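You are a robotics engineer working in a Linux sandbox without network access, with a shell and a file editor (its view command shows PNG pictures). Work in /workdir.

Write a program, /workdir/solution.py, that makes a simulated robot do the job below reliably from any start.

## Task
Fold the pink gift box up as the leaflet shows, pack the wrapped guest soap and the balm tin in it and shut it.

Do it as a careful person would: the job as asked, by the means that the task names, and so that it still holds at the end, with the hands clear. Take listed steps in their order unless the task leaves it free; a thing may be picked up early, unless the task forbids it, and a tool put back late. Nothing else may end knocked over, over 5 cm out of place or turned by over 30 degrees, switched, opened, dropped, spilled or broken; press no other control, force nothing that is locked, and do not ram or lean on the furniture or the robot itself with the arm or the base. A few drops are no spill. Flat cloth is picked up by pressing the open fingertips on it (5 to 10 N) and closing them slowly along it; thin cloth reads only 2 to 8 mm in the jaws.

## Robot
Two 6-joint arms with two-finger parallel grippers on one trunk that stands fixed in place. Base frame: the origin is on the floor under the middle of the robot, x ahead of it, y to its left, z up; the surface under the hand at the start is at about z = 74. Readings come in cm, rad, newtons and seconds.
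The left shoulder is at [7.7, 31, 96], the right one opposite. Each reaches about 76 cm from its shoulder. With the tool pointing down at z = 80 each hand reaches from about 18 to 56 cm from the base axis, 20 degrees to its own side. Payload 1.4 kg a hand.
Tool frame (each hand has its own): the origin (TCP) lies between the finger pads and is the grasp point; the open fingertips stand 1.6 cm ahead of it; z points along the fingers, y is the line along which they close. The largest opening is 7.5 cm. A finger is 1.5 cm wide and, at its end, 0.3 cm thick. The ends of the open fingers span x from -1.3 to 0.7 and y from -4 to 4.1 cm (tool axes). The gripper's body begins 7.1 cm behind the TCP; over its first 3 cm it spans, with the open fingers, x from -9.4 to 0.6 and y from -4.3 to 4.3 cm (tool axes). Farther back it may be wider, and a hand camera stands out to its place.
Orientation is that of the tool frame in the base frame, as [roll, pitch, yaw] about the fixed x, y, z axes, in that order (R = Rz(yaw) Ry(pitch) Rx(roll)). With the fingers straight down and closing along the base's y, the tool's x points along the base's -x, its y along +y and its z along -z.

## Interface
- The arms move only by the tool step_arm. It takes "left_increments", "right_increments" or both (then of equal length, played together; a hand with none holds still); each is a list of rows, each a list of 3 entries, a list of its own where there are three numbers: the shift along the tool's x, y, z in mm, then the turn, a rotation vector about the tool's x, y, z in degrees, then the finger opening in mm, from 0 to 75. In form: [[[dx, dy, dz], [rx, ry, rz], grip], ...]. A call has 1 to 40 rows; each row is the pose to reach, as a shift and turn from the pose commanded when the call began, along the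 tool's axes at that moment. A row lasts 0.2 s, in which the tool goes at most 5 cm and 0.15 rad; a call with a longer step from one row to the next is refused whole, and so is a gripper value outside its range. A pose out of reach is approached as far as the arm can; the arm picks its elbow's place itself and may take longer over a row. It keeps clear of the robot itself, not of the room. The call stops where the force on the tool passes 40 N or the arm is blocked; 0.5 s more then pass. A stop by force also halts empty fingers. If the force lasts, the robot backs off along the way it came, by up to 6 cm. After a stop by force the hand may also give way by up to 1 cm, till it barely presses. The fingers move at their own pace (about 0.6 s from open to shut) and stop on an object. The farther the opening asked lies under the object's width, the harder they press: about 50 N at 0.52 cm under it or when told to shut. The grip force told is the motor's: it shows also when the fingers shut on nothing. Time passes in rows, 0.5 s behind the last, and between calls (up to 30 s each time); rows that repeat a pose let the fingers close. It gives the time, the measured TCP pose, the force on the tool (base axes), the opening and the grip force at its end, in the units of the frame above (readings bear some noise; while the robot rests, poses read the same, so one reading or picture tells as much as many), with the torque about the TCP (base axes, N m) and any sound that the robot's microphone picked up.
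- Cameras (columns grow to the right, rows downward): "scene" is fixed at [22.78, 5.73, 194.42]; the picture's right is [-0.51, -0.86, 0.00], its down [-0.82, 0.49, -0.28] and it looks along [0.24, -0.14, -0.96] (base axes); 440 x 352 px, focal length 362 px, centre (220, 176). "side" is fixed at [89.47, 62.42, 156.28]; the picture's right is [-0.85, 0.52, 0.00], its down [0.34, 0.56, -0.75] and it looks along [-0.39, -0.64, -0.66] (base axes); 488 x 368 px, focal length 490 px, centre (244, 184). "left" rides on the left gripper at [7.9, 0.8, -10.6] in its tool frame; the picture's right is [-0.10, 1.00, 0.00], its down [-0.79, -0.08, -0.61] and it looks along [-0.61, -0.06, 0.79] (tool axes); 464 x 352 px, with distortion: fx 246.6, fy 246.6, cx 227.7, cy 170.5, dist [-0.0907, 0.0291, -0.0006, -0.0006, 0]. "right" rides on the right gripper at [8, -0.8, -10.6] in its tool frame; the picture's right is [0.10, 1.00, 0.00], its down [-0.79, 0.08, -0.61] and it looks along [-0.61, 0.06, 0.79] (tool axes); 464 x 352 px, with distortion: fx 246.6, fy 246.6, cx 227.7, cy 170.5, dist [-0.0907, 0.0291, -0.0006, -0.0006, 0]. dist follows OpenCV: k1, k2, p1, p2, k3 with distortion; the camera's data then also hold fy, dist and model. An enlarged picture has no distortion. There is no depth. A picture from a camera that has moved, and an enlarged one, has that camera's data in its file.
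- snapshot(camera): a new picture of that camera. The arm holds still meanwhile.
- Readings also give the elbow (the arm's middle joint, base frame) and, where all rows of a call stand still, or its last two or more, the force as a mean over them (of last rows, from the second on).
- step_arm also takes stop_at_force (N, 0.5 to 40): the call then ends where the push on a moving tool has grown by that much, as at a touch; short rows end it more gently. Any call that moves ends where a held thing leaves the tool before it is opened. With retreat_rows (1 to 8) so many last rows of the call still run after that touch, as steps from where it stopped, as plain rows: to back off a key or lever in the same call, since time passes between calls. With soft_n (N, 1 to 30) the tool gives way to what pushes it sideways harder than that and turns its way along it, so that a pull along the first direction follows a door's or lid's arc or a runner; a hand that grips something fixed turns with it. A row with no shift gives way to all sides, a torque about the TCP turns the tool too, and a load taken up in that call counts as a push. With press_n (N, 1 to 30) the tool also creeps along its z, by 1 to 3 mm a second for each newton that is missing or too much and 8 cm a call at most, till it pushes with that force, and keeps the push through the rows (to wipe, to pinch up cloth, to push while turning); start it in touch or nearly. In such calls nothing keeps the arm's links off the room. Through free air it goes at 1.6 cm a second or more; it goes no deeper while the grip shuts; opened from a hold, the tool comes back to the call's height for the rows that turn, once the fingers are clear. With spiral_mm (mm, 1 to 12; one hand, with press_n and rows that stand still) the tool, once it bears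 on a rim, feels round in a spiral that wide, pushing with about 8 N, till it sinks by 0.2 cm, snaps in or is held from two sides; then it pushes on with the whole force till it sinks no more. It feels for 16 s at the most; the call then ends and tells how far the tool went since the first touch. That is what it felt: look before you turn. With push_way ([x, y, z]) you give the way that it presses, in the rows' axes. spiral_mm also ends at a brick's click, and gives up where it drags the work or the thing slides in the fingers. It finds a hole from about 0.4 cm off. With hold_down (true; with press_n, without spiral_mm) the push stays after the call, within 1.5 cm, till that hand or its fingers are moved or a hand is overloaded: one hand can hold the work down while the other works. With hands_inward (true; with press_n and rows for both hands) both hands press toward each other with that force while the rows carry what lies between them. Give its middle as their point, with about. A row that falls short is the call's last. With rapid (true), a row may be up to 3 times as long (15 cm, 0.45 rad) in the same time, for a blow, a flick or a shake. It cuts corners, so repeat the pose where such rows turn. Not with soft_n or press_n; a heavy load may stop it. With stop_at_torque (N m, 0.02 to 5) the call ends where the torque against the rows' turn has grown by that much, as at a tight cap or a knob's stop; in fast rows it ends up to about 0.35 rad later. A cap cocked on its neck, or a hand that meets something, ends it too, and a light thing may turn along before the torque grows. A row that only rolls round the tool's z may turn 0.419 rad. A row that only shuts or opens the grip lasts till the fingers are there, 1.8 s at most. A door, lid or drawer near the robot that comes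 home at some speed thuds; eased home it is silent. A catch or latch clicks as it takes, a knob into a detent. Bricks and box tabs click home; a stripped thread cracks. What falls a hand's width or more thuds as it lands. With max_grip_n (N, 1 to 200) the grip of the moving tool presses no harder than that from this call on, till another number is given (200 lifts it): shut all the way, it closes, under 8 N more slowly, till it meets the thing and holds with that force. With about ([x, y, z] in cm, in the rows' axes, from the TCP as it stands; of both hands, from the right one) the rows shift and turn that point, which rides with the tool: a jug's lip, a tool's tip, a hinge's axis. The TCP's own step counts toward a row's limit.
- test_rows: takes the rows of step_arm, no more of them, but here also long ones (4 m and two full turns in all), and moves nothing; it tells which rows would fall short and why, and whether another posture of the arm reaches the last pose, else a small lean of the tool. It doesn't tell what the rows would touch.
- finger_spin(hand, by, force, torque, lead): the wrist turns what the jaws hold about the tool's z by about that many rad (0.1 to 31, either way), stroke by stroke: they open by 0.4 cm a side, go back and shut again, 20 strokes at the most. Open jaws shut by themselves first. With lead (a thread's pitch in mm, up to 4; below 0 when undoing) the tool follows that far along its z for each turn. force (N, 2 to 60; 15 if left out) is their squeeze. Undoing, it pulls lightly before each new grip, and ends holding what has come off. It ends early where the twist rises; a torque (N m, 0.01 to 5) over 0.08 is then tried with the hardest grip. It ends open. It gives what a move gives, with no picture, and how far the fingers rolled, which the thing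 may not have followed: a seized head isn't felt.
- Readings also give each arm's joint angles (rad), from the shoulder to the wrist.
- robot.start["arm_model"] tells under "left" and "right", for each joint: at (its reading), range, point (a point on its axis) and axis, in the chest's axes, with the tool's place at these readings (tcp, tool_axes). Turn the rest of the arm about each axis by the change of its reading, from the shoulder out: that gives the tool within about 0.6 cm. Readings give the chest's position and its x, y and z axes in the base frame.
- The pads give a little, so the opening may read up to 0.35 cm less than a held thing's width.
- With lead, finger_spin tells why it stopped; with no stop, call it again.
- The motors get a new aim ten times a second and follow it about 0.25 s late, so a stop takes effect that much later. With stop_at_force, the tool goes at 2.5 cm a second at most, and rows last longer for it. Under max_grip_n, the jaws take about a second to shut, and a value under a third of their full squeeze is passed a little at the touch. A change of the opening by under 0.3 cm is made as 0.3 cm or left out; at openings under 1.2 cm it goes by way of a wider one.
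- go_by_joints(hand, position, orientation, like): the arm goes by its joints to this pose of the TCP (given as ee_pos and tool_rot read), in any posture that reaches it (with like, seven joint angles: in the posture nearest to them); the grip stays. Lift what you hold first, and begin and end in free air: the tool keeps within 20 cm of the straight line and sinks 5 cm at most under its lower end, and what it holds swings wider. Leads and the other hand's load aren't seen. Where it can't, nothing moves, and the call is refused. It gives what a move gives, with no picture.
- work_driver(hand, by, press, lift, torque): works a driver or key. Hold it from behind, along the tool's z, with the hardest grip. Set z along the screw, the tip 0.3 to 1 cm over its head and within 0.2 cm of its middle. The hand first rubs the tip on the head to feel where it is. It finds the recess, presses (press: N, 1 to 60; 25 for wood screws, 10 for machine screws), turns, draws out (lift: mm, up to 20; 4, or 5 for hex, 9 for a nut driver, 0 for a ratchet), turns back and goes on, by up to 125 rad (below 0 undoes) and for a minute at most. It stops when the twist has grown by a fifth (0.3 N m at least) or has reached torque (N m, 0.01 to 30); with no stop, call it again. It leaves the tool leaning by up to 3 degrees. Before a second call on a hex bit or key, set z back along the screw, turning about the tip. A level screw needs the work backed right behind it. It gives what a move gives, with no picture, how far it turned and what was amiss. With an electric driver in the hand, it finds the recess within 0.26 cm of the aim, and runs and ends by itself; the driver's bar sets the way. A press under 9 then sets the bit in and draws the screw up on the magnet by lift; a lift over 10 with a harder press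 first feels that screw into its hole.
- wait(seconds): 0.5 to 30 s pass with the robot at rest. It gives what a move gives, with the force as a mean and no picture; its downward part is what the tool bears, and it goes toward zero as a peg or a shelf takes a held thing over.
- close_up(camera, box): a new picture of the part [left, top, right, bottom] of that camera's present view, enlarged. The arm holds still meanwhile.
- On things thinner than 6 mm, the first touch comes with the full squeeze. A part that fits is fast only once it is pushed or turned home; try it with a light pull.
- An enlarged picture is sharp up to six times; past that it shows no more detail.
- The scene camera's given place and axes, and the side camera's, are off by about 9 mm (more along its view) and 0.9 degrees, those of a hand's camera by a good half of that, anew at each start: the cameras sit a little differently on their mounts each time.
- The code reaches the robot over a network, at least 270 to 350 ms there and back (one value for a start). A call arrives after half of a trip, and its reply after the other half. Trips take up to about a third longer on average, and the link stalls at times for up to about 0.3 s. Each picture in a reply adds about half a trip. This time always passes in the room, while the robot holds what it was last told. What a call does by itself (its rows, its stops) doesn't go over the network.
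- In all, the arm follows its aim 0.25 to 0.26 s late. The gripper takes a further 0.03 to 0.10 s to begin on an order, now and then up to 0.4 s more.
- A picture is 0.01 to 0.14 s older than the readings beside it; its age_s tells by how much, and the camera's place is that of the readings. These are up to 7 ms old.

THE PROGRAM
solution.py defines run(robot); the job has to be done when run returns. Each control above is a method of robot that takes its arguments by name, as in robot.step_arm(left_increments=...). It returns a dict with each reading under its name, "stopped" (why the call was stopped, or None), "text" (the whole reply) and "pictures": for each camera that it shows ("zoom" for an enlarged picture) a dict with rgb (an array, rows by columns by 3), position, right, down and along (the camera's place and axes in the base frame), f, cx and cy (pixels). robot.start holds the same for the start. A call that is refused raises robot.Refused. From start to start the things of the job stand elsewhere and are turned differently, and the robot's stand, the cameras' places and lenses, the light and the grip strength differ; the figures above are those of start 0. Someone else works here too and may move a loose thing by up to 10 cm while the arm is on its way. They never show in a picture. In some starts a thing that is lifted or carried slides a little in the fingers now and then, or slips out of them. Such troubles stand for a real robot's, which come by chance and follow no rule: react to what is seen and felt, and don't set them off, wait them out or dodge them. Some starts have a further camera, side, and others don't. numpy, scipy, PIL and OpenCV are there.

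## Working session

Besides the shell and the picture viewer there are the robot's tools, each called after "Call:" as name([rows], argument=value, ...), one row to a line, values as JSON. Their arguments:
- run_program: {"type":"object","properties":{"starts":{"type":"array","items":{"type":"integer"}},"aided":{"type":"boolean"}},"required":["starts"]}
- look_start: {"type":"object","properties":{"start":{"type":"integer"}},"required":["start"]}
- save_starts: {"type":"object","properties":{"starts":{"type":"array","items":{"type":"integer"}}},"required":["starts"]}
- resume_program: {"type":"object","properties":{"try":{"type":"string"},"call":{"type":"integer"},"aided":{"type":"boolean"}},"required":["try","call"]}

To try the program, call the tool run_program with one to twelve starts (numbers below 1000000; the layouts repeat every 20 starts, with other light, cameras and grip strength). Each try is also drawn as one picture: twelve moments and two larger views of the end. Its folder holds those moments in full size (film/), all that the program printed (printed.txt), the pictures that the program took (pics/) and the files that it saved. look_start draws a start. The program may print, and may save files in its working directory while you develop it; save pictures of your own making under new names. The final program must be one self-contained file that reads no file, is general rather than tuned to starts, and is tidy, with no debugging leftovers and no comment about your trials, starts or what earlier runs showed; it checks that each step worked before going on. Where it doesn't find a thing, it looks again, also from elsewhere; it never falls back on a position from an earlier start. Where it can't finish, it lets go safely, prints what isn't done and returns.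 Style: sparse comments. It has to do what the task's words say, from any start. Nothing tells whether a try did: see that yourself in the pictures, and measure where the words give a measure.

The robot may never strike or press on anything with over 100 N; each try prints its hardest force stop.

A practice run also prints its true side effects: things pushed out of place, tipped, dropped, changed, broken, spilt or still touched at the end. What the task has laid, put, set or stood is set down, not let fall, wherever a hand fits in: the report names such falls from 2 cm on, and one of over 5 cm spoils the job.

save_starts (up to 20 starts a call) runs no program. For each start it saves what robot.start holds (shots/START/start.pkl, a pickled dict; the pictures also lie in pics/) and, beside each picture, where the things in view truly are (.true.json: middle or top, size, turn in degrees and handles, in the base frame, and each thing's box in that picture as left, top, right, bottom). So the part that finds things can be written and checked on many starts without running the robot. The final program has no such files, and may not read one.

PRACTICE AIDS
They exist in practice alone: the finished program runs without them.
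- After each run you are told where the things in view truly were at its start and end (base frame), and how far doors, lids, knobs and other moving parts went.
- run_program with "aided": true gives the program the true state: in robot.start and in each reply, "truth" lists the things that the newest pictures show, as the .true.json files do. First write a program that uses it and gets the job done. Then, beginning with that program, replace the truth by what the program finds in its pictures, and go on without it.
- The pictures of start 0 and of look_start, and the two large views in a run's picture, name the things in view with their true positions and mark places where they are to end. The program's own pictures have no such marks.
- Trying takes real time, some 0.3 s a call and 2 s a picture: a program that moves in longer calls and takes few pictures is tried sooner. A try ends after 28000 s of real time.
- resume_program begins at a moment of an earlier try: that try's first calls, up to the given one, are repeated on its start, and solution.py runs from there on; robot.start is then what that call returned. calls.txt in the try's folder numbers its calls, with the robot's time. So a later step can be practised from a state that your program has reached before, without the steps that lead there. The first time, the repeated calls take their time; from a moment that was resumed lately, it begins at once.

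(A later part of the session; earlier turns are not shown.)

Call:
run_program(starts=[10], aided=true)

```text
start 10: the program ran to its end; ended at 5 s after 9 calls; force stops 0; side effects: none; picture: runs/002_start10/film.png
truly, at the start (base frame, cm): pink gift box middle [29.1, -4.0, 74.1], turned -59.0 degrees; wrapped guest soap middle [40.5, 30.2, 75.4], turned -27.0 degrees; pink gift box inside top [29.5, -3.8, 74.3], turned -59.0 degrees; balm tin middle [48.9, 25.8, 75.3], turned -27.0 degrees; pink gift box right inner wall middle [39.2, -20.9, 74.1], turned to 0.0 degrees (shut 90.0, open 0.0); pink gift box right wall top middle [37.3, -17.7, 74.1], turned to 0.0 degrees (shut 90.0, open 0.0); pink gift box right front ear middle [27.1, -18.0, 74.1], turned to -0.0 degrees (shut 90.0, open 0.0); pink gift box right outer wall middle [35.4, -14.5, 74.1], turned to -0.0 degrees (shut 90.0, open 0.0); bamboo tray middle [44.3, 28.2, 74.6], turned -27.0 degrees; pink gift box right back ear middle [42.4, -8.9, 74.1], turned to 0.0 degrees (shut 90.0, open 0.0)
truly, at the end (base frame, cm): pink gift box middle [29.1, -4.0, 74.1], turned -59.0 degrees; wrapped guest soap middle [40.5, 30.2, 75.4], turned -27.0 degrees; pink gift box inside top [29.5, -3.8, 74.3], turned -59.0 degrees; balm tin middle [48.9, 25.8, 75.3], turned -27.0 degrees; pink gift box right inner wall middle [39.2, -20.9, 74.1], turned to 0.0 degrees (shut 90.0, open 0.0); pink gift box right wall top middle [37.3, -17.7, 74.1], turned to 0.0 degrees (shut 90.0, open 0.0); pink gift box right front ear middle [27.1, -18.0, 74.1], turned to -0.0 degrees (shut 90.0, open 0.0); pink gift box right outer wall middle [35.4, -14.5, 74.1], turned to -0.0 degrees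 (shut 90.0, open 0.0); bamboo tray middle [44.3, 28.2, 74.6], turned -27.0 degrees; pink gift box right back ear middle [42.4, -8.9, 74.1], turned to 0.0 degrees (shut 90.0, open 0.0)
truly, parts that move: pink gift box right inner wall turns from 90 (shut) to 0 (open) degrees: 0 at the start, 0 to 0 on the way, 0 at the end; pink gift box right wall top turns from 90 (shut) to 0 (open) degrees: 0 at the start, 0 to 0 on the way, 0 at the end; pink gift box right front ear turns from 90 (shut) to 0 (open) degrees: -0 at the start, -0 to -0 on the way, -0 at the end; pink gift box right outer wall turns from 90 (shut) to 0 (open) degrees: -0 at the start, -0 to -0 on the way, -0 at the end; pink gift box right back ear turns from 90 (shut) to 0 (open) degrees: 0 at the start, 0 to 0 on the way, 0 at the end
turns', 'axis': [-0.86, -0.51, 0.0], 'pivot': [37.5, -18.0, 74.1], 'now': 0.0, 'shut_open': [90.0, 0.0]}, {'name': 'pink gift box right wall top', 'centre': [37.3, -17.7, 74.1], 'moves': 'turns', 'axis': [-0.86, -0.51, 0.0], 'pivot': [37.1, -17.4, 74.1], 'now': 0.0, 'shut_open': [90.0, 0.0]}, {'name': 'pink gift box right front ear', 'centre': [27.1, -18.0, 74.1], 'handles': [[28.4, -19.5, 74.1]], 'moves': 'turns', 'axis': [-0.86, -0.51, 0.0], 'pivot': [25.6, -16.0, 74.1], 'now': -0.0, 'shut_open': [90.0, 0.0]}, {'name': 'pink gift box right outer wall', 'centre': [35.4, -14.5, 74.1], 'moves': 'turns', 'axis': [-0.86, -0.51, 0.0], 'pivot': [33.6, -11.6, 74.1], 'now': -0.0, 'shut_open': [90.0, 0.0]}, {'name': 'bamboo tray', 'centre': [44.3, 28.2, 74.6], 'size': [20.0, 12.0, 1.3], 'yaw': -27.0, 'tilt': 0, 'foot_top_z': [74.0, 75.3]}, {'name': 'pink gift box right back ear', 'centre': [42.4, -8.9, 74.1], 'handles': [[43.1, -10.8, 74.1]], 'moves': 'turns', 'axis': [-0.86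, -0.51, 0.0], 'pivot': [41.3, -6.6, 74.1], 'now': 0.0, 'shut_open': [90.0, 0.0]}]
a zoom (352, 440, 3)
2.71 times; it has an f, cx and cy of its own
a zoom (352, 440, 3)
a zoom (352, 440, 3)
a zoom (352, 440, 3)
a zoom (352, 440, 3)
a zoom (352, 440, 3)
a zoom (352, 440, 3)
a side (368, 488, 3)
clock: 5.1
left_ee_pos: [26.56, 58.4, 95.33]
left_tool_rot: [3.128, 0.004, -3.14]
left_wrist_force: [0.9, 0.4, -0.8]
left_wrist_torque: [0.0, -0.02, 0.0]
left_width: 7.51
left_gripper_force: 0.0
left_joint angles: [-0.846, 0.401, 0.0, 1.445, 1.281, 1.578, -0.845]
left_elbow: [14.2, 39.21, 120.31]
right_ee_pos: [37.21, -45.28, 95.78]
right_tool_rot: [-3.124, 0.0, 3.14]
right_wrist_force: [-1.6, 1.3, -1.3]
right_wrist_torque: [-0.03, -0.05, 0.02]
right_width: 7.51
right_gripper_force: 0.2
right_joint angles: [-0.398, 0.445, 0.0, 1.365, 1.325, 1.587, -0.396]
right_elbow: [18.31, -35.2, 119.8]
right joints allow a turn about the tool's z of: [2.618, -1.571]
chest position: [0.02, 0.0, 95.99]
chest axes: [[1.0, 0.0, 0.0], [0.0, 1.0, 0.0], [0.0, 0.0, 1.0]]
dict_keys(['stopped', 'text', 'clock', 'left_ee_pos', 'left_tool_rot', 'left_wrist_force', 'left_wrist_torque', 'left_width', 'left_gripper_force', 'left_joint angles', 'left_elbow', 'right_ee_pos', 'right_tool_rot', 'right_wrist_force', 'right_wrist_torque', 'right_width', 'right_gripper_force', 'right_joint angles', 'right_elbow', "right joints allow a turn about the tool's z of", 'chest position', 'chest axes', 'truth', 'pictures'])
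['Refused', 'start']
```

```bash
cd /workdir; ls -R runs/002_start10 | head -60; cat runs/002_start10/calls.txt; python3 -c "
import cv2,glob,numpy as np
f=sorted(glob.glob('runs/002_start10/pics/*zoom*.png'));print(f)
ims=[cv2.resize(cv2.imread(x),None,fx=2,fy=2,interpolation=cv2.INTER_CUBIC) for x in f]
cv2.imwrite('v/a.png',np.vstack([np.hstack(ims[:2]),np.hstack(ims[2:4])]))
cv2.imwrite('v/b.png',np.vstack([np.hstack(ims[4:6]),np.hstack([ims[6],ims[6]*0])]))
"
```

```text
runs/002_start10:
calls.txt
film
film.png
pics
printed.txt
solution.py

runs/002_start10/film:
00_0s.png
01_0s.png
02_0s.png
03_5s.png
04_5s.png
05_5s.png
06_5s.png
07_5s.png
08_5s.png
09_5s.png
10_5s.png
11_5s.png

runs/002_start10/pics:
000_left.json
000_left.png
000_right.json
000_right.png
000_scene.json
000_scene.png
000_side.json
000_side.png
001_zoom.json
001_zoom.png
002_zoom.json
002_zoom.png
003_zoom.json
003_zoom.png
004_zoom.json
004_zoom.png
005_zoom.json
005_zoom.png
006_zoom.json
006_zoom.png
007_zoom.json
007_zoom.png
008_side.json
008_side.png
1 0.2 s close_up
2 0.7 s close_up
3 1.2 s close_up
4 1.8 s close_up
5 2.3 s close_up
6 2.8 s close_up
7 3.4 s close_up
8 3.9 s snapshot
9 5.1 s step_arm
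['runs/002_start10/pics/001_zoom.png', 'runs/002_start10/pics/002_zoom.png', 'runs/002_start10/pics/003_zoom.png', 'runs/002_start10/pics/004_zoom.png', 'runs/002_start10/pics/005_zoom.png', 'runs/002_start10/pics/006_zoom.png', 'runs/002_start10/pics/007_zoom.png']
```

View /workdir/v/a.png

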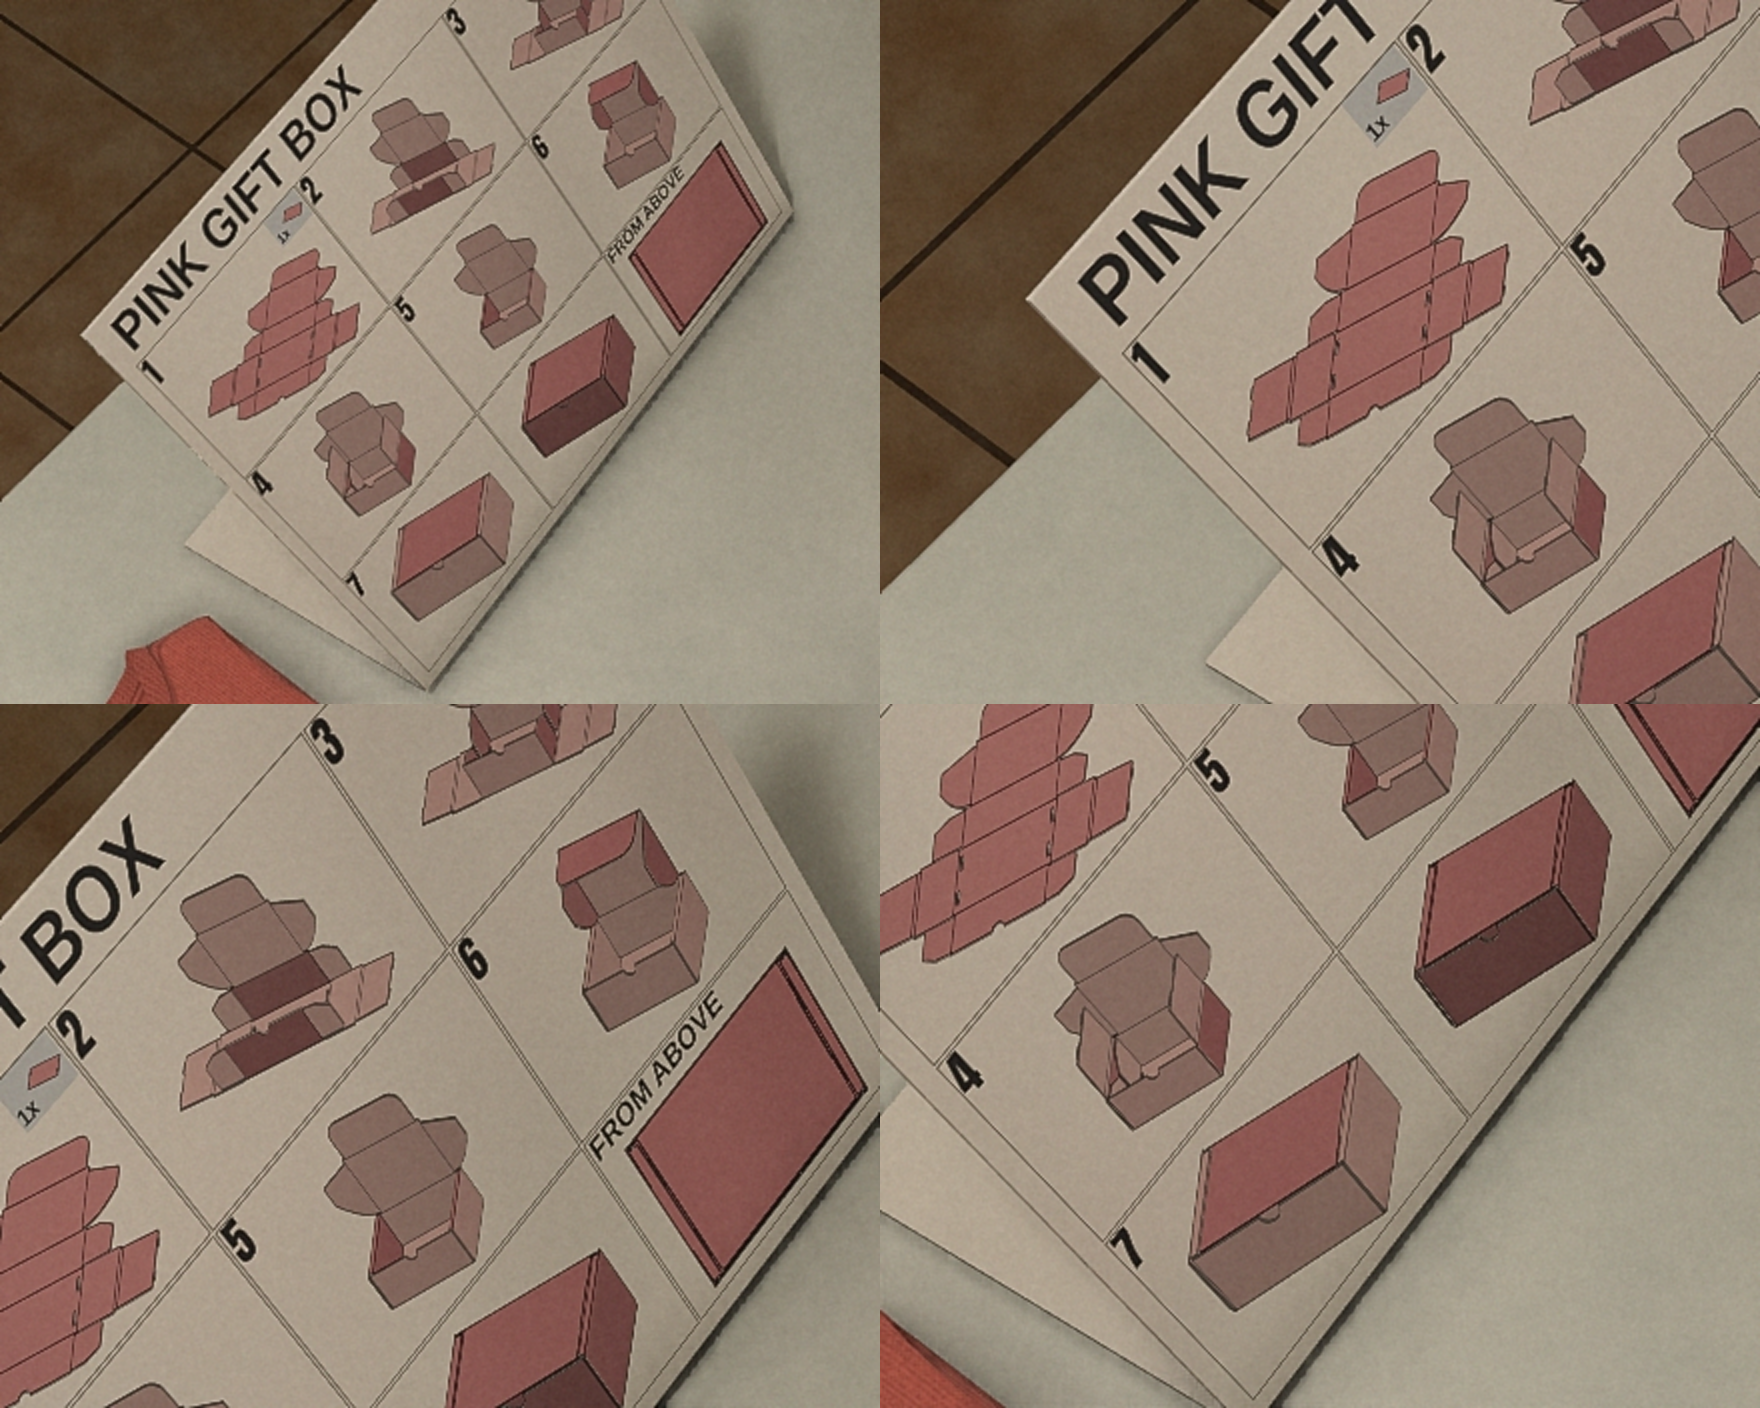

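View /workdir/v/b.png

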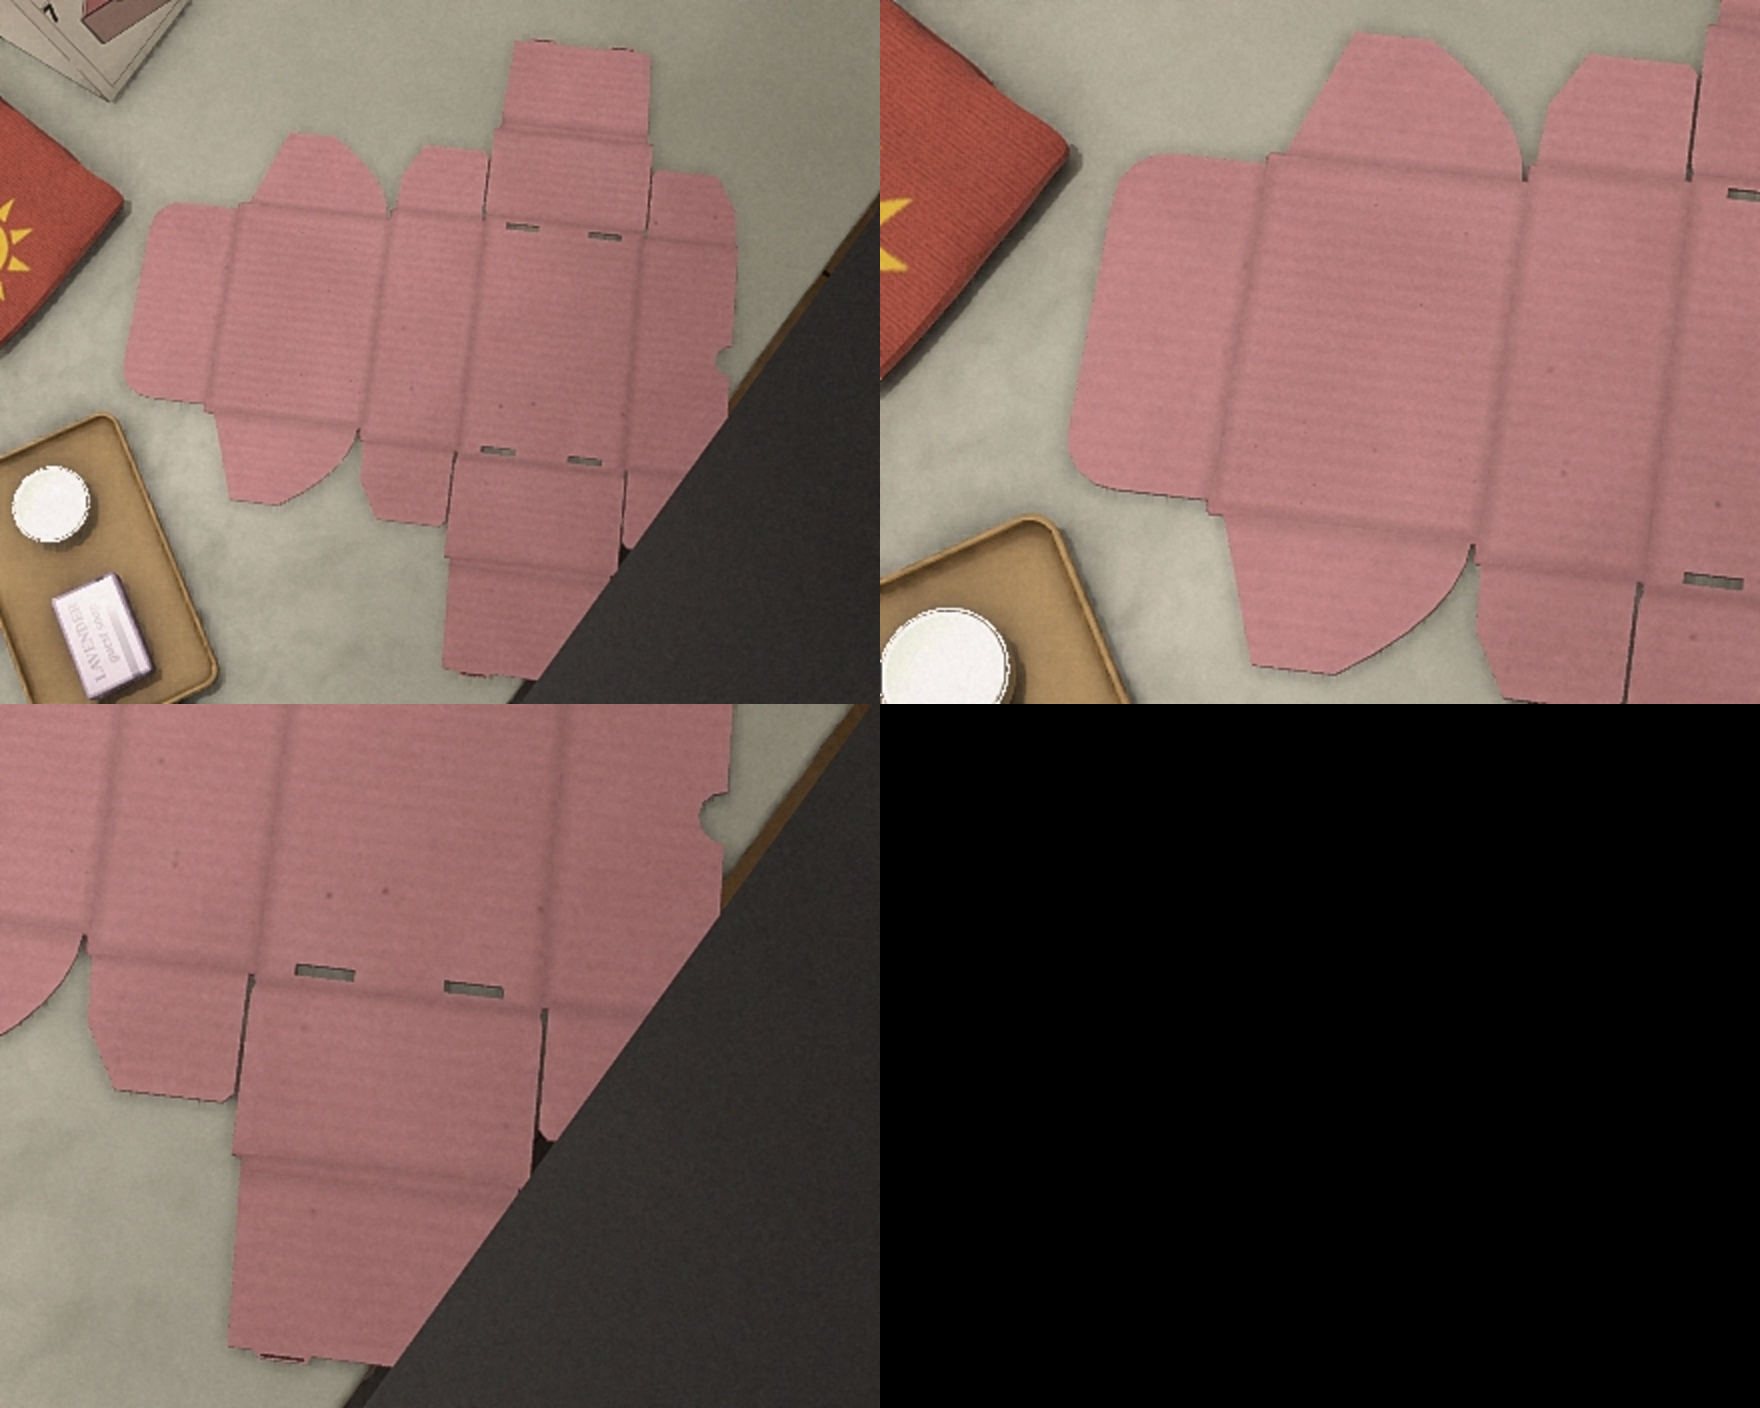

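View /workdir/runs/002_start10/film.png

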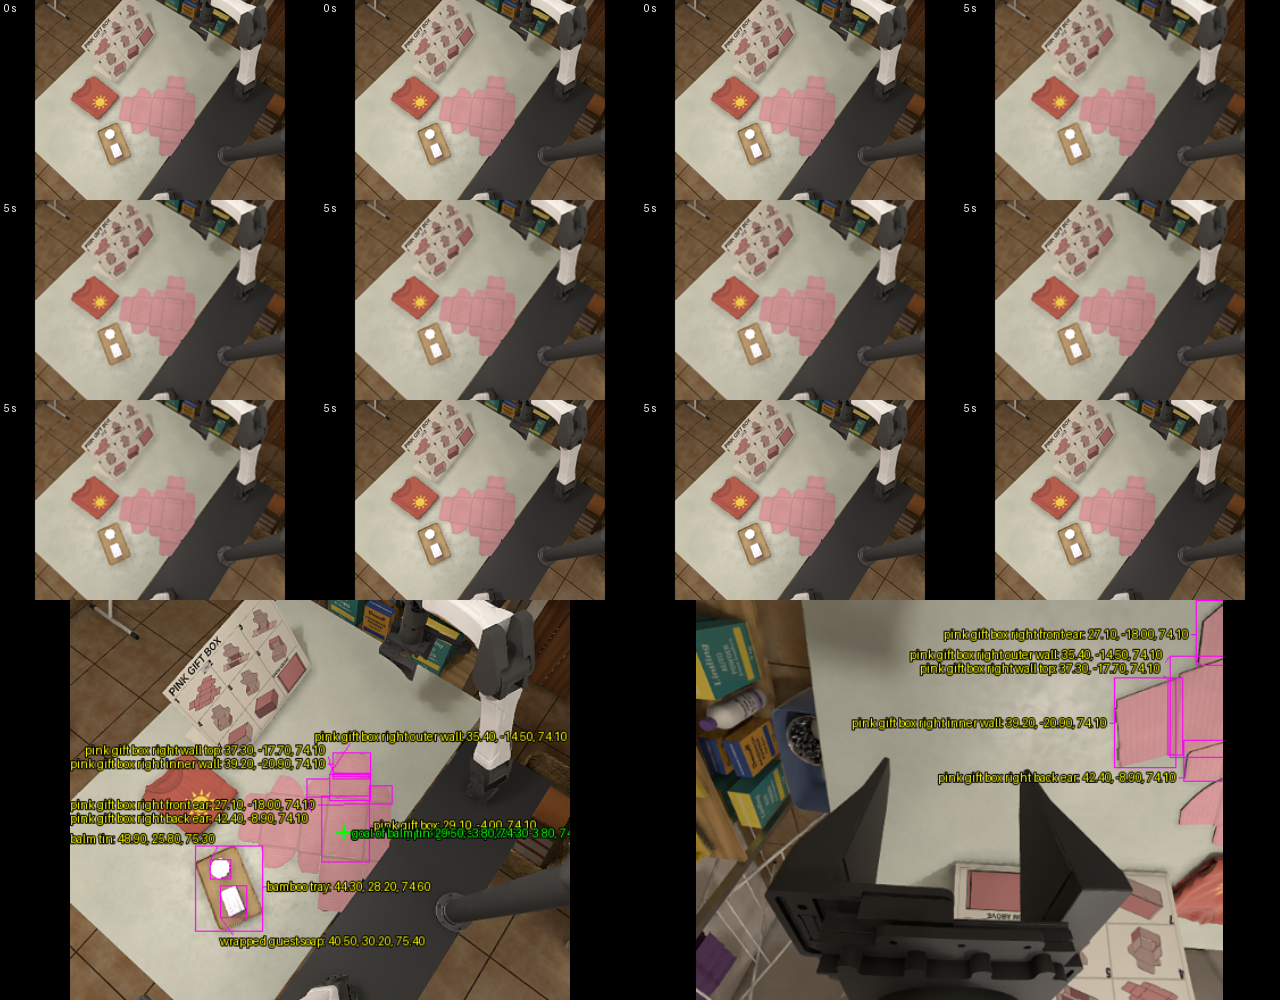

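```bash
cd /workdir; cat > geo.py <<'E'
import json,glob,os,pickle,numpy as np,collections
acc=collections.defaultdict(list)
for s in range(20):
    T={}
    for f in glob.glob(f'shots/{s}/pics/*.true.json'):
        for t in json.load(open(f))['things']: T[t['name']]=t
    b=T['pink gift box']; c=np.array(b['centre'])
    # refine yaw
    y=np.radians(b['yaw']+90)
    if 'pink gift box left wall top' in T and 'pink gift box right wall top' in T:
        d=np.array(T['pink gift box left wall top']['centre'])-np.array(T['pink gift box right wall top']['centre'])
        y=np.arctan2(d[1],d[0])-np.pi/2
    R=np.array([[np.cos(y),-np.sin(y),0],[np.sin(y),np.cos(y),0],[0,0,1]])
    for k,t in T.items():
        if 'pink' in k:
            for key in ('centre','pivot','top'):
                if key in t: acc[k,key].append(R.T@(np.array(t[key])-c))
            if 'handles' in t: acc[k,'h'].append(R.T@(np.array(t['handles'][0])-c))
            if 'axis' in t: acc[k,'axis'].append(R.T@(np.array(t['axis'])))
            if 'shut_open' in t: acc[k,'so'].append(t['shut_open']+[t['now']])
for k in sorted(acc): print(k,len(acc[k]),np.round(np.mean(acc[k],0),2),np.round(np.std(acc[k],0),2))
E
python3 geo.py; python3 -c "
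import json,glob,collections
c=collections.Counter()
for f in glob.glob('shots/*/pics/*.true.json'):
    d=json.load(open(f))
    for k in d: c['KEY '+k]+=1
    for t in d['things']: c[t['name']]+=1
print(c)
print(json.load(open('shots/0/pics/000_left.true.json')))
"
```

```text
('pink gift box', 'centre') 20 [0. 0. 0.] [0. 0. 0.]
('pink gift box back wall', 'axis') 18 [-0. -1.  0.] [0. 0. 0.]
('pink gift box back wall', 'centre') 18 [ 9.06 -0.    0.  ] [0.03 0.04 0.  ]
('pink gift box back wall', 'pivot') 18 [5.64 0.   0.  ] [0.04 0.04 0.  ]
('pink gift box back wall', 'so') 18 [9.e+01 0.e+00 1.e-02] [0.   0.   0.02]
('pink gift box front wall', 'axis') 17 [0. 1. 0.] [0. 0. 0.]
('pink gift box front wall', 'centre') 17 [-9.03  0.    0.  ] [0.04 0.04 0.  ]
('pink gift box front wall', 'pivot') 17 [-5.66 -0.    0.  ] [0.05 0.04 0.  ]
('pink gift box front wall', 'so') 17 [90.  0.  0.] [0. 0. 0.]
('pink gift box inside', 'top') 20 [ 0.4  -0.01  0.2 ] [0.04 0.04 0.02]
('pink gift box left back ear', 'axis') 19 [ 1. -0.  0.] [0. 0. 0.]
('pink gift box left back ear', 'centre') 19 [ 8.91 10.99  0.  ] [0.05 0.03 0.  ]
('pink gift box left back ear', 'h') 19 [ 8.51 12.93  0.  ] [0.06 0.05 0.  ]
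('pink gift box left back ear', 'pivot') 19 [9.12 8.5  0.  ] [0.04 0.04 0.  ]
('pink gift box left back ear', 'so') 19 [90.  0.  0.] [0. 0. 0.]
('pink gift box left front ear', 'axis') 18 [ 1. -0.  0.] [0. 0. 0.]
('pink gift box left front ear', 'centre') 18 [-8.930e+00  1.101e+01 -1.000e-02] [0.05 0.04 0.02]
('pink gift box left front ear', 'h') 18 [-8.530e+00  1.295e+01 -1.000e-02] [0.04 0.05 0.02]
('pink gift box left front ear', 'pivot') 18 [-9.14  8.48 -0.01] [0.05 0.05 0.02]
('pink gift box left front ear', 'so') 18 [90.  0.  0.] [0. 0. 0.]
('pink gift box left inner wall', 'axis') 14 [ 1. -0.  0.] [0. 0. 0.]
('pink gift box left inner wall', 'centre') 14 [-1.000e-02  1.966e+01  0.000e+00] [0.07 0.05 0.  ]
('pink gift box left inner wall', 'h') 14 [-2.000e-02  2.225e+01  0.000e+00] [0.08 0.03 0.  ]
('pink gift box left inner wall', 'pivot') 14 [-1.000e-02  1.632e+01  0.000e+00] [0.07 0.03 0.  ]
('pink gift box left inner wall', 'so') 14 [90.  0.  0.] [0. 0. 0.]
('pink gift box left lid wing', 'axis') 7 [ 1. -0.  0.] [0. 0. 0.]
('pink gift box left lid wing', 'centre') 7 [17.94 10.19  0.  ] [0.03 0.07 0.  ]
('pink gift box left lid wing', 'h') 7 [19.02 12.79  0.  ] [0.06 0.07 0.  ]
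('pink gift box left lid wing', 'pivot') 7 [17.76  7.67  0.  ] [0.05 0.08 0.  ]
('pink gift box left lid wing', 'so') 7 [90.  0.  0.] [0. 0. 0.]
('pink gift box left outer wall', 'axis') 18 [ 1. -0.  0.] [0. 0. 0.]
('pink gift box left outer wall', 'centre') 18 [-0.02 12.25  0.  ] [0.05 0.05 0.  ]
('pink gift box left outer wall', 'pivot') 18 [-0.01  8.83  0.  ] [0.04 0.03 0.  ]
('pink gift box left outer wall', 'so') 18 [90.  0.  0.] [0. 0. 0.]
('pink gift box left wall top', 'axis') 19 [ 1. -0.  0.] [0. 0. 0.]
('pink gift box left wall top', 'centre') 19 [-0.   15.98  0.  ] [0.05 0.03 0.  ]
('pink gift box left wall top', 'pivot') 19 [-1.000e-02  1.563e+01  0.000e+00] [0.07 0.04 0.  ]
('pink gift box left wall top', 'so') 19 [90.  0.  0.] [0. 0. 0.]
('pink gift box lid', 'axis') 9 [-0. -1.  0.] [0. 0. 0.]
('pink gift box lid', 'centre') 9 [17.94 -0.    0.  ] [0.04 0.07 0.  ]
('pink gift box lid', 'pivot') 9 [12.44  0.    0.  ] [0.03 0.05 0.  ]
('pink gift box lid', 'so') 9 [90.  0.  0.] [0. 0. 0.]
('pink gift box right back ear', 'axis') 18 [-1.  0.  0.] [0. 0. 0.]
('pink gift box right back ear', 'centre') 18 [  8.9 -11.    0. ] [0.04 0.04 0.  ]
('pink gift box right back ear', 'h') 18 [  8.52 -12.95   0.  ] [0.05 0.04 0.  ]
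('pink gift box right back ear', 'pivot') 18 [ 9.12 -8.51  0.  ] [0.04 0.04 0.  ]
('pink gift box right back ear', 'so') 18 [90.  0.  0.] [0. 0. 0.]
('pink gift box right front ear', 'axis') 17 [-1.  0.  0.] [0. 0. 0.]
('pink gift box right front ear', 'centre') 17 [ -8.93 -11.01   0.  ] [0.03 0.05 0.  ]
('pink gift box right front ear', 'h') 17 [ -8.53 -12.94   0.  ] [0.04 0.04 0.  ]
('pink gift box right front ear', 'pivot') 17 [-9.14 -8.49  0.  ] [0.04 0.05 0.  ]
('pink gift box right front ear', 'so') 17 [90.  0.  0.] [0. 0. 0.]
('pink gift box right inner wall', 'axis') 8 [-1.  0.  0.] [0. 0. 0.]
('pink gift box right inner wall', 'centre') 8 [-1.000e-02 -1.966e+01  0.000e+00] [0.03 0.05 0.  ]
('pink gift box right inner wall', 'h') 8 [-1.000e-02 -2.225e+01  0.000e+00] [0.05 0.04 0.  ]
('pink gift box right inner wall', 'pivot') 8 [  0.   -16.32   0.  ] [0.04 0.02 0.  ]
('pink gift box right inner wall', 'so') 8 [90.  0.  0.] [0. 0. 0.]
('pink gift box right lid wing', 'axis') 2 [-1.    0.01  0.  ] [0. 0. 0.]
('pink gift box right lid wing', 'centre') 2 [ 17.88 -10.33   0.  ] [0.02 0.   0.  ]
('pink gift box right lid wing', 'h') 2 [ 18.95 -12.92   0.  ] [0.02 0.05 0.  ]
('pink gift box right lid wing', 'pivot') 2 [17.7 -7.8  0. ] [0.01 0.06 0.  ]
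('pink gift box right lid wing', 'so') 2 [90.  0.  0.] [0. 0. 0.]
('pink gift box right outer wall', 'axis') 20 [-1.  0.  0.] [0. 0. 0.]
('pink gift box right outer wall', 'centre') 20 [-1.000e-02 -1.225e+01  0.000e+00] [0.04 0.04 0.  ]
('pink gift box right outer wall', 'pivot') 20 [-0.02 -8.82  0.  ] [0.04 0.04 0.  ]
('pink gift box right outer wall', 'so') 20 [90.  0.  0.] [0. 0. 0.]
('pink gift box right wall top', 'axis') 17 [-1.  0.  0.] [0. 0. 0.]
('pink gift box right wall top', 'centre') 17 [-1.000e-02 -1.599e+01  0.000e+00] [0.02 0.03 0.  ]
('pink gift box right wall top', 'pivot') 17 [ -0.   -15.62   0.  ] [0.04 0.03 0.  ]
('pink gift box right wall top', 'so') 17 [90.  0.  0.] [0. 0. 0.]
Counter({'KEY time_s': 80, 'KEY things': 80, 'pink gift box': 80, 'wrapped guest soap': 80, 'pink gift box inside': 80, 'balm tin': 80, 'pink gift box right outer wall': 80, 'pink gift box left wall top': 76, 'pink gift box left back ear': 76, 'pink gift box left front ear': 72, 'pink gift box left outer wall': 72, 'pink gift box back wall': 72, 'pink gift box right back ear': 72, 'pink gift box front wall': 68, 'pink gift box right front ear': 68, 'pink gift box right wall top': 68, 'pink gift box left inner wall': 56, 'bamboo tray': 52, 'pink gift box lid': 36, 'pink gift box right inner wall': 32, 'pink gift box left lid wing': 28, 'pink gift box right lid wing': 8})
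{'time_s': 0.0, 'things': [{'name': 'pink gift box', 'centre': [34.4, -16.0, 74.1], 'size': [17.6, 11.3, 0.3], 'yaw': -79.0, 'tilt': 0, 'foot_top_z': [74.0, 74.3]}, {'name': 'wrapped guest soap', 'centre': [47.0, 21.3, 75.4], 'size': [7.0, 4.5, 2.0], 'yaw': -112.0, 'tilt': 0, 'foot_top_z': [74.4, 76.4], 'box': [88, 158, 129, 189]}, {'name': 'pink gift box inside', 'top': [34.8, -15.9, 74.3], 'size': [13.2, 8.6], 'yaw': -79.0}, {'name': 'balm tin', 'centre': [43.5, 12.5, 75.3], 'size': [5.0, 5.0, 1.8], 'yaw': -112.0, 'tilt': 0, 'foot_top_z': [74.4, 76.2], 'box': [41, 148, 74, 175]}, {'name': 'pink gift box back wall', 'centre': [43.3, -14.3, 74.1], 'moves': 'turns', 'axis': [0.19, -0.98, 0.0], 'pivot': [39.9, -14.9, 74.1], 'now': -0.0, 'shut_open': [90.0, 0.0]}, {'name': 'pink gift box front wall', 'centre': [25.5, -17.7, 74.1], 'moves': 'turns', 'axis': [-0.19, 0.98, 0.0], 'pivot': [28.8, -17.0, 74.1], 'now': 0.0, 'shut_open': [90.0, 0.0]}, {'name': 'pink gift box right outer wall', 'centre': [36.7, -28.0, 74.1], 'moves': 'turns', 'axis': [-0.98, -0.19, 0.0], 'pivot': [36.1, -24.6, 74.1], 'now': -0.0, 'shut_open': [90.0, 0.0]}, {'name': 'pink gift box right back ear', 'centre': [45.2, -25.1, 74.1], 'handles': [[45.2, -27.1, 74.1]], 'moves': 'turns', 'axis': [-0.98, -0.19, 0.0], 'pivot': [45.0, -22.6, 74.1], 'now': 0.0, 'shut_open': [90.0, 0.0]}, {'name': 'pink gift box left outer wall', 'centre': [32.1, -3.9, 74.1], 'moves': 'turns', 'axis': [0.98, 0.19, 0.0], 'pivot': [32.7, -7.3, 74.1], 'now': -0.0, 'shut_open': [90.0, 0.0]}, {'name': 'pink gift box left back ear', 'centre': [41.1, -3.5, 74.1], 'handles': [[40.3, -1.7, 74.1]], 'moves': 'turns', 'axis': [0.98, 0.19, 0.0], 'pivot': [41.8, -5.9, 74.1], 'now': 0.0, 'shut_open': [90.0, 0.0], 'box': [-15, 147, -4, 169]}, {'name':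 'pink gift box right front ear', 'centre': [27.7, -28.5, 74.1], 'handles': [[28.5, -30.3, 74.1]], 'moves': 'turns', 'axis': [-0.98, -0.19, 0.0], 'pivot': [27.0, -26.0, 74.1], 'now': -0.0, 'shut_open': [90.0, 0.0]}, {'name': 'pink gift box right wall top', 'centre': [37.4, -31.7, 74.1], 'moves': 'turns', 'axis': [-0.98, -0.19, 0.0], 'pivot': [37.3, -31.3, 74.1], 'now': 0.0, 'shut_open': [90.0, 0.0]}, {'name': 'pink gift box left front ear', 'centre': [23.6, -6.8, 74.1], 'handles': [[23.6, -4.9, 74.1]], 'moves': 'turns', 'axis': [0.98, 0.19, 0.0], 'pivot': [23.8, -9.3, 74.1], 'now': -0.0, 'shut_open': [90.0, 0.0]}, {'name': 'pink gift box lid', 'centre': [52.0, -12.6, 74.1], 'moves': 'turns', 'axis': [0.19, -0.98, 0.0], 'pivot': [46.6, -13.6, 74.1], 'now': -0.0, 'shut_open': [90.0, 0.0], 'box': [-15, 176, 22, 216]}, {'name': 'pink gift box left wall top', 'centre': [31.4, -0.3, 74.1], 'moves': 'turns', 'axis': [0.98, 0.19, 0.0], 'pivot': [31.5, -0.6, 74.1], 'now': 0.0, 'shut_open': [90.0, 0.0]}, {'name': 'pink gift box right inner wall', 'centre': [38.1, -35.3, 74.1], 'handles': [[38.6, -37.8, 74.1]], 'moves': 'turns', 'axis': [-0.98, -0.19, 0.0], 'pivot': [37.5, -32.0, 74.1], 'now': 0.0, 'shut_open': [90.0, 0.0]}]}
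```

```bash
cd /workdir; cat runs/002_start10/pics/005_zoom.json; cat > rect.py <<'E'
import json,cv2,numpy as np
def load(p):
    d=json.load(open(p+'.json')); d['rgb']=cv2.imread(p+'.png'); return d
def proj(c,P):
    Q=P-np.array(c['position']); z=Q@np.array(c['along'])
    return np.stack([c['cx']+c['f']*(Q@np.array(c['right']))/z,c['cy']+c['f']*(Q@np.array(c['down']))/z],-1)
y=np.radians(31); R=np.array([[np.cos(y),-np.sin(y),0],[np.sin(y),np.cos(y),0],[0,0,1]])
S=30
us=np.arange(33,-16,-1/S); vs=np.arange(27,-27,-1/S)
U,V=np.meshgrid(us,vs,indexing='ij')
P=np.stack([U,V,U*0],-1)@R.T+[29.1,-4,74.3]
out=None
for k in (5,6,7):
    c=load(f'runs/002_start10/pics/00{k}_zoom'); px=proj(c,P).astype(np.float32)
    im=cv2.remap(c['rgb'],px[...,0]-.5,px[...,1]-.5,cv2.INTER_CUBIC)
    m=(px[...,0]>2)&(px[...,0]<437)&(px[...,1]>2)&(px[...,1]<349)
    if out is None: out=im
    else: out[m]=im[m]
for u in range(-15,33,5):
    r=int((33-u)*S); cv2.line(out,(0,r),(15,r),(0,255,255),1); cv2.putText(out,str(u),(18,r+4),0,.5,(0,255,255),1)
for v in range(-25,26,5):
    r=int((27-v)*S); cv2.line(out,(r,0),(r,15),(0,255,255),1); cv2.putText(out,str(v),(r-8,30),0,.5,(0,255,255),1)
cv2.imwrite('v/a.png',out)
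E
python3 rect.py
```

```text
{"position": [14.74, 25.13, 184.56], "right": [-0.7867, -0.6174, 0.0], "down": [-0.5776, 0.736, -0.3529], "along": [0.2179, -0.2776, -0.9356], "f": 812.6, "cx": 225.7, "cy": 115.8, "age_s": 0.133}
```

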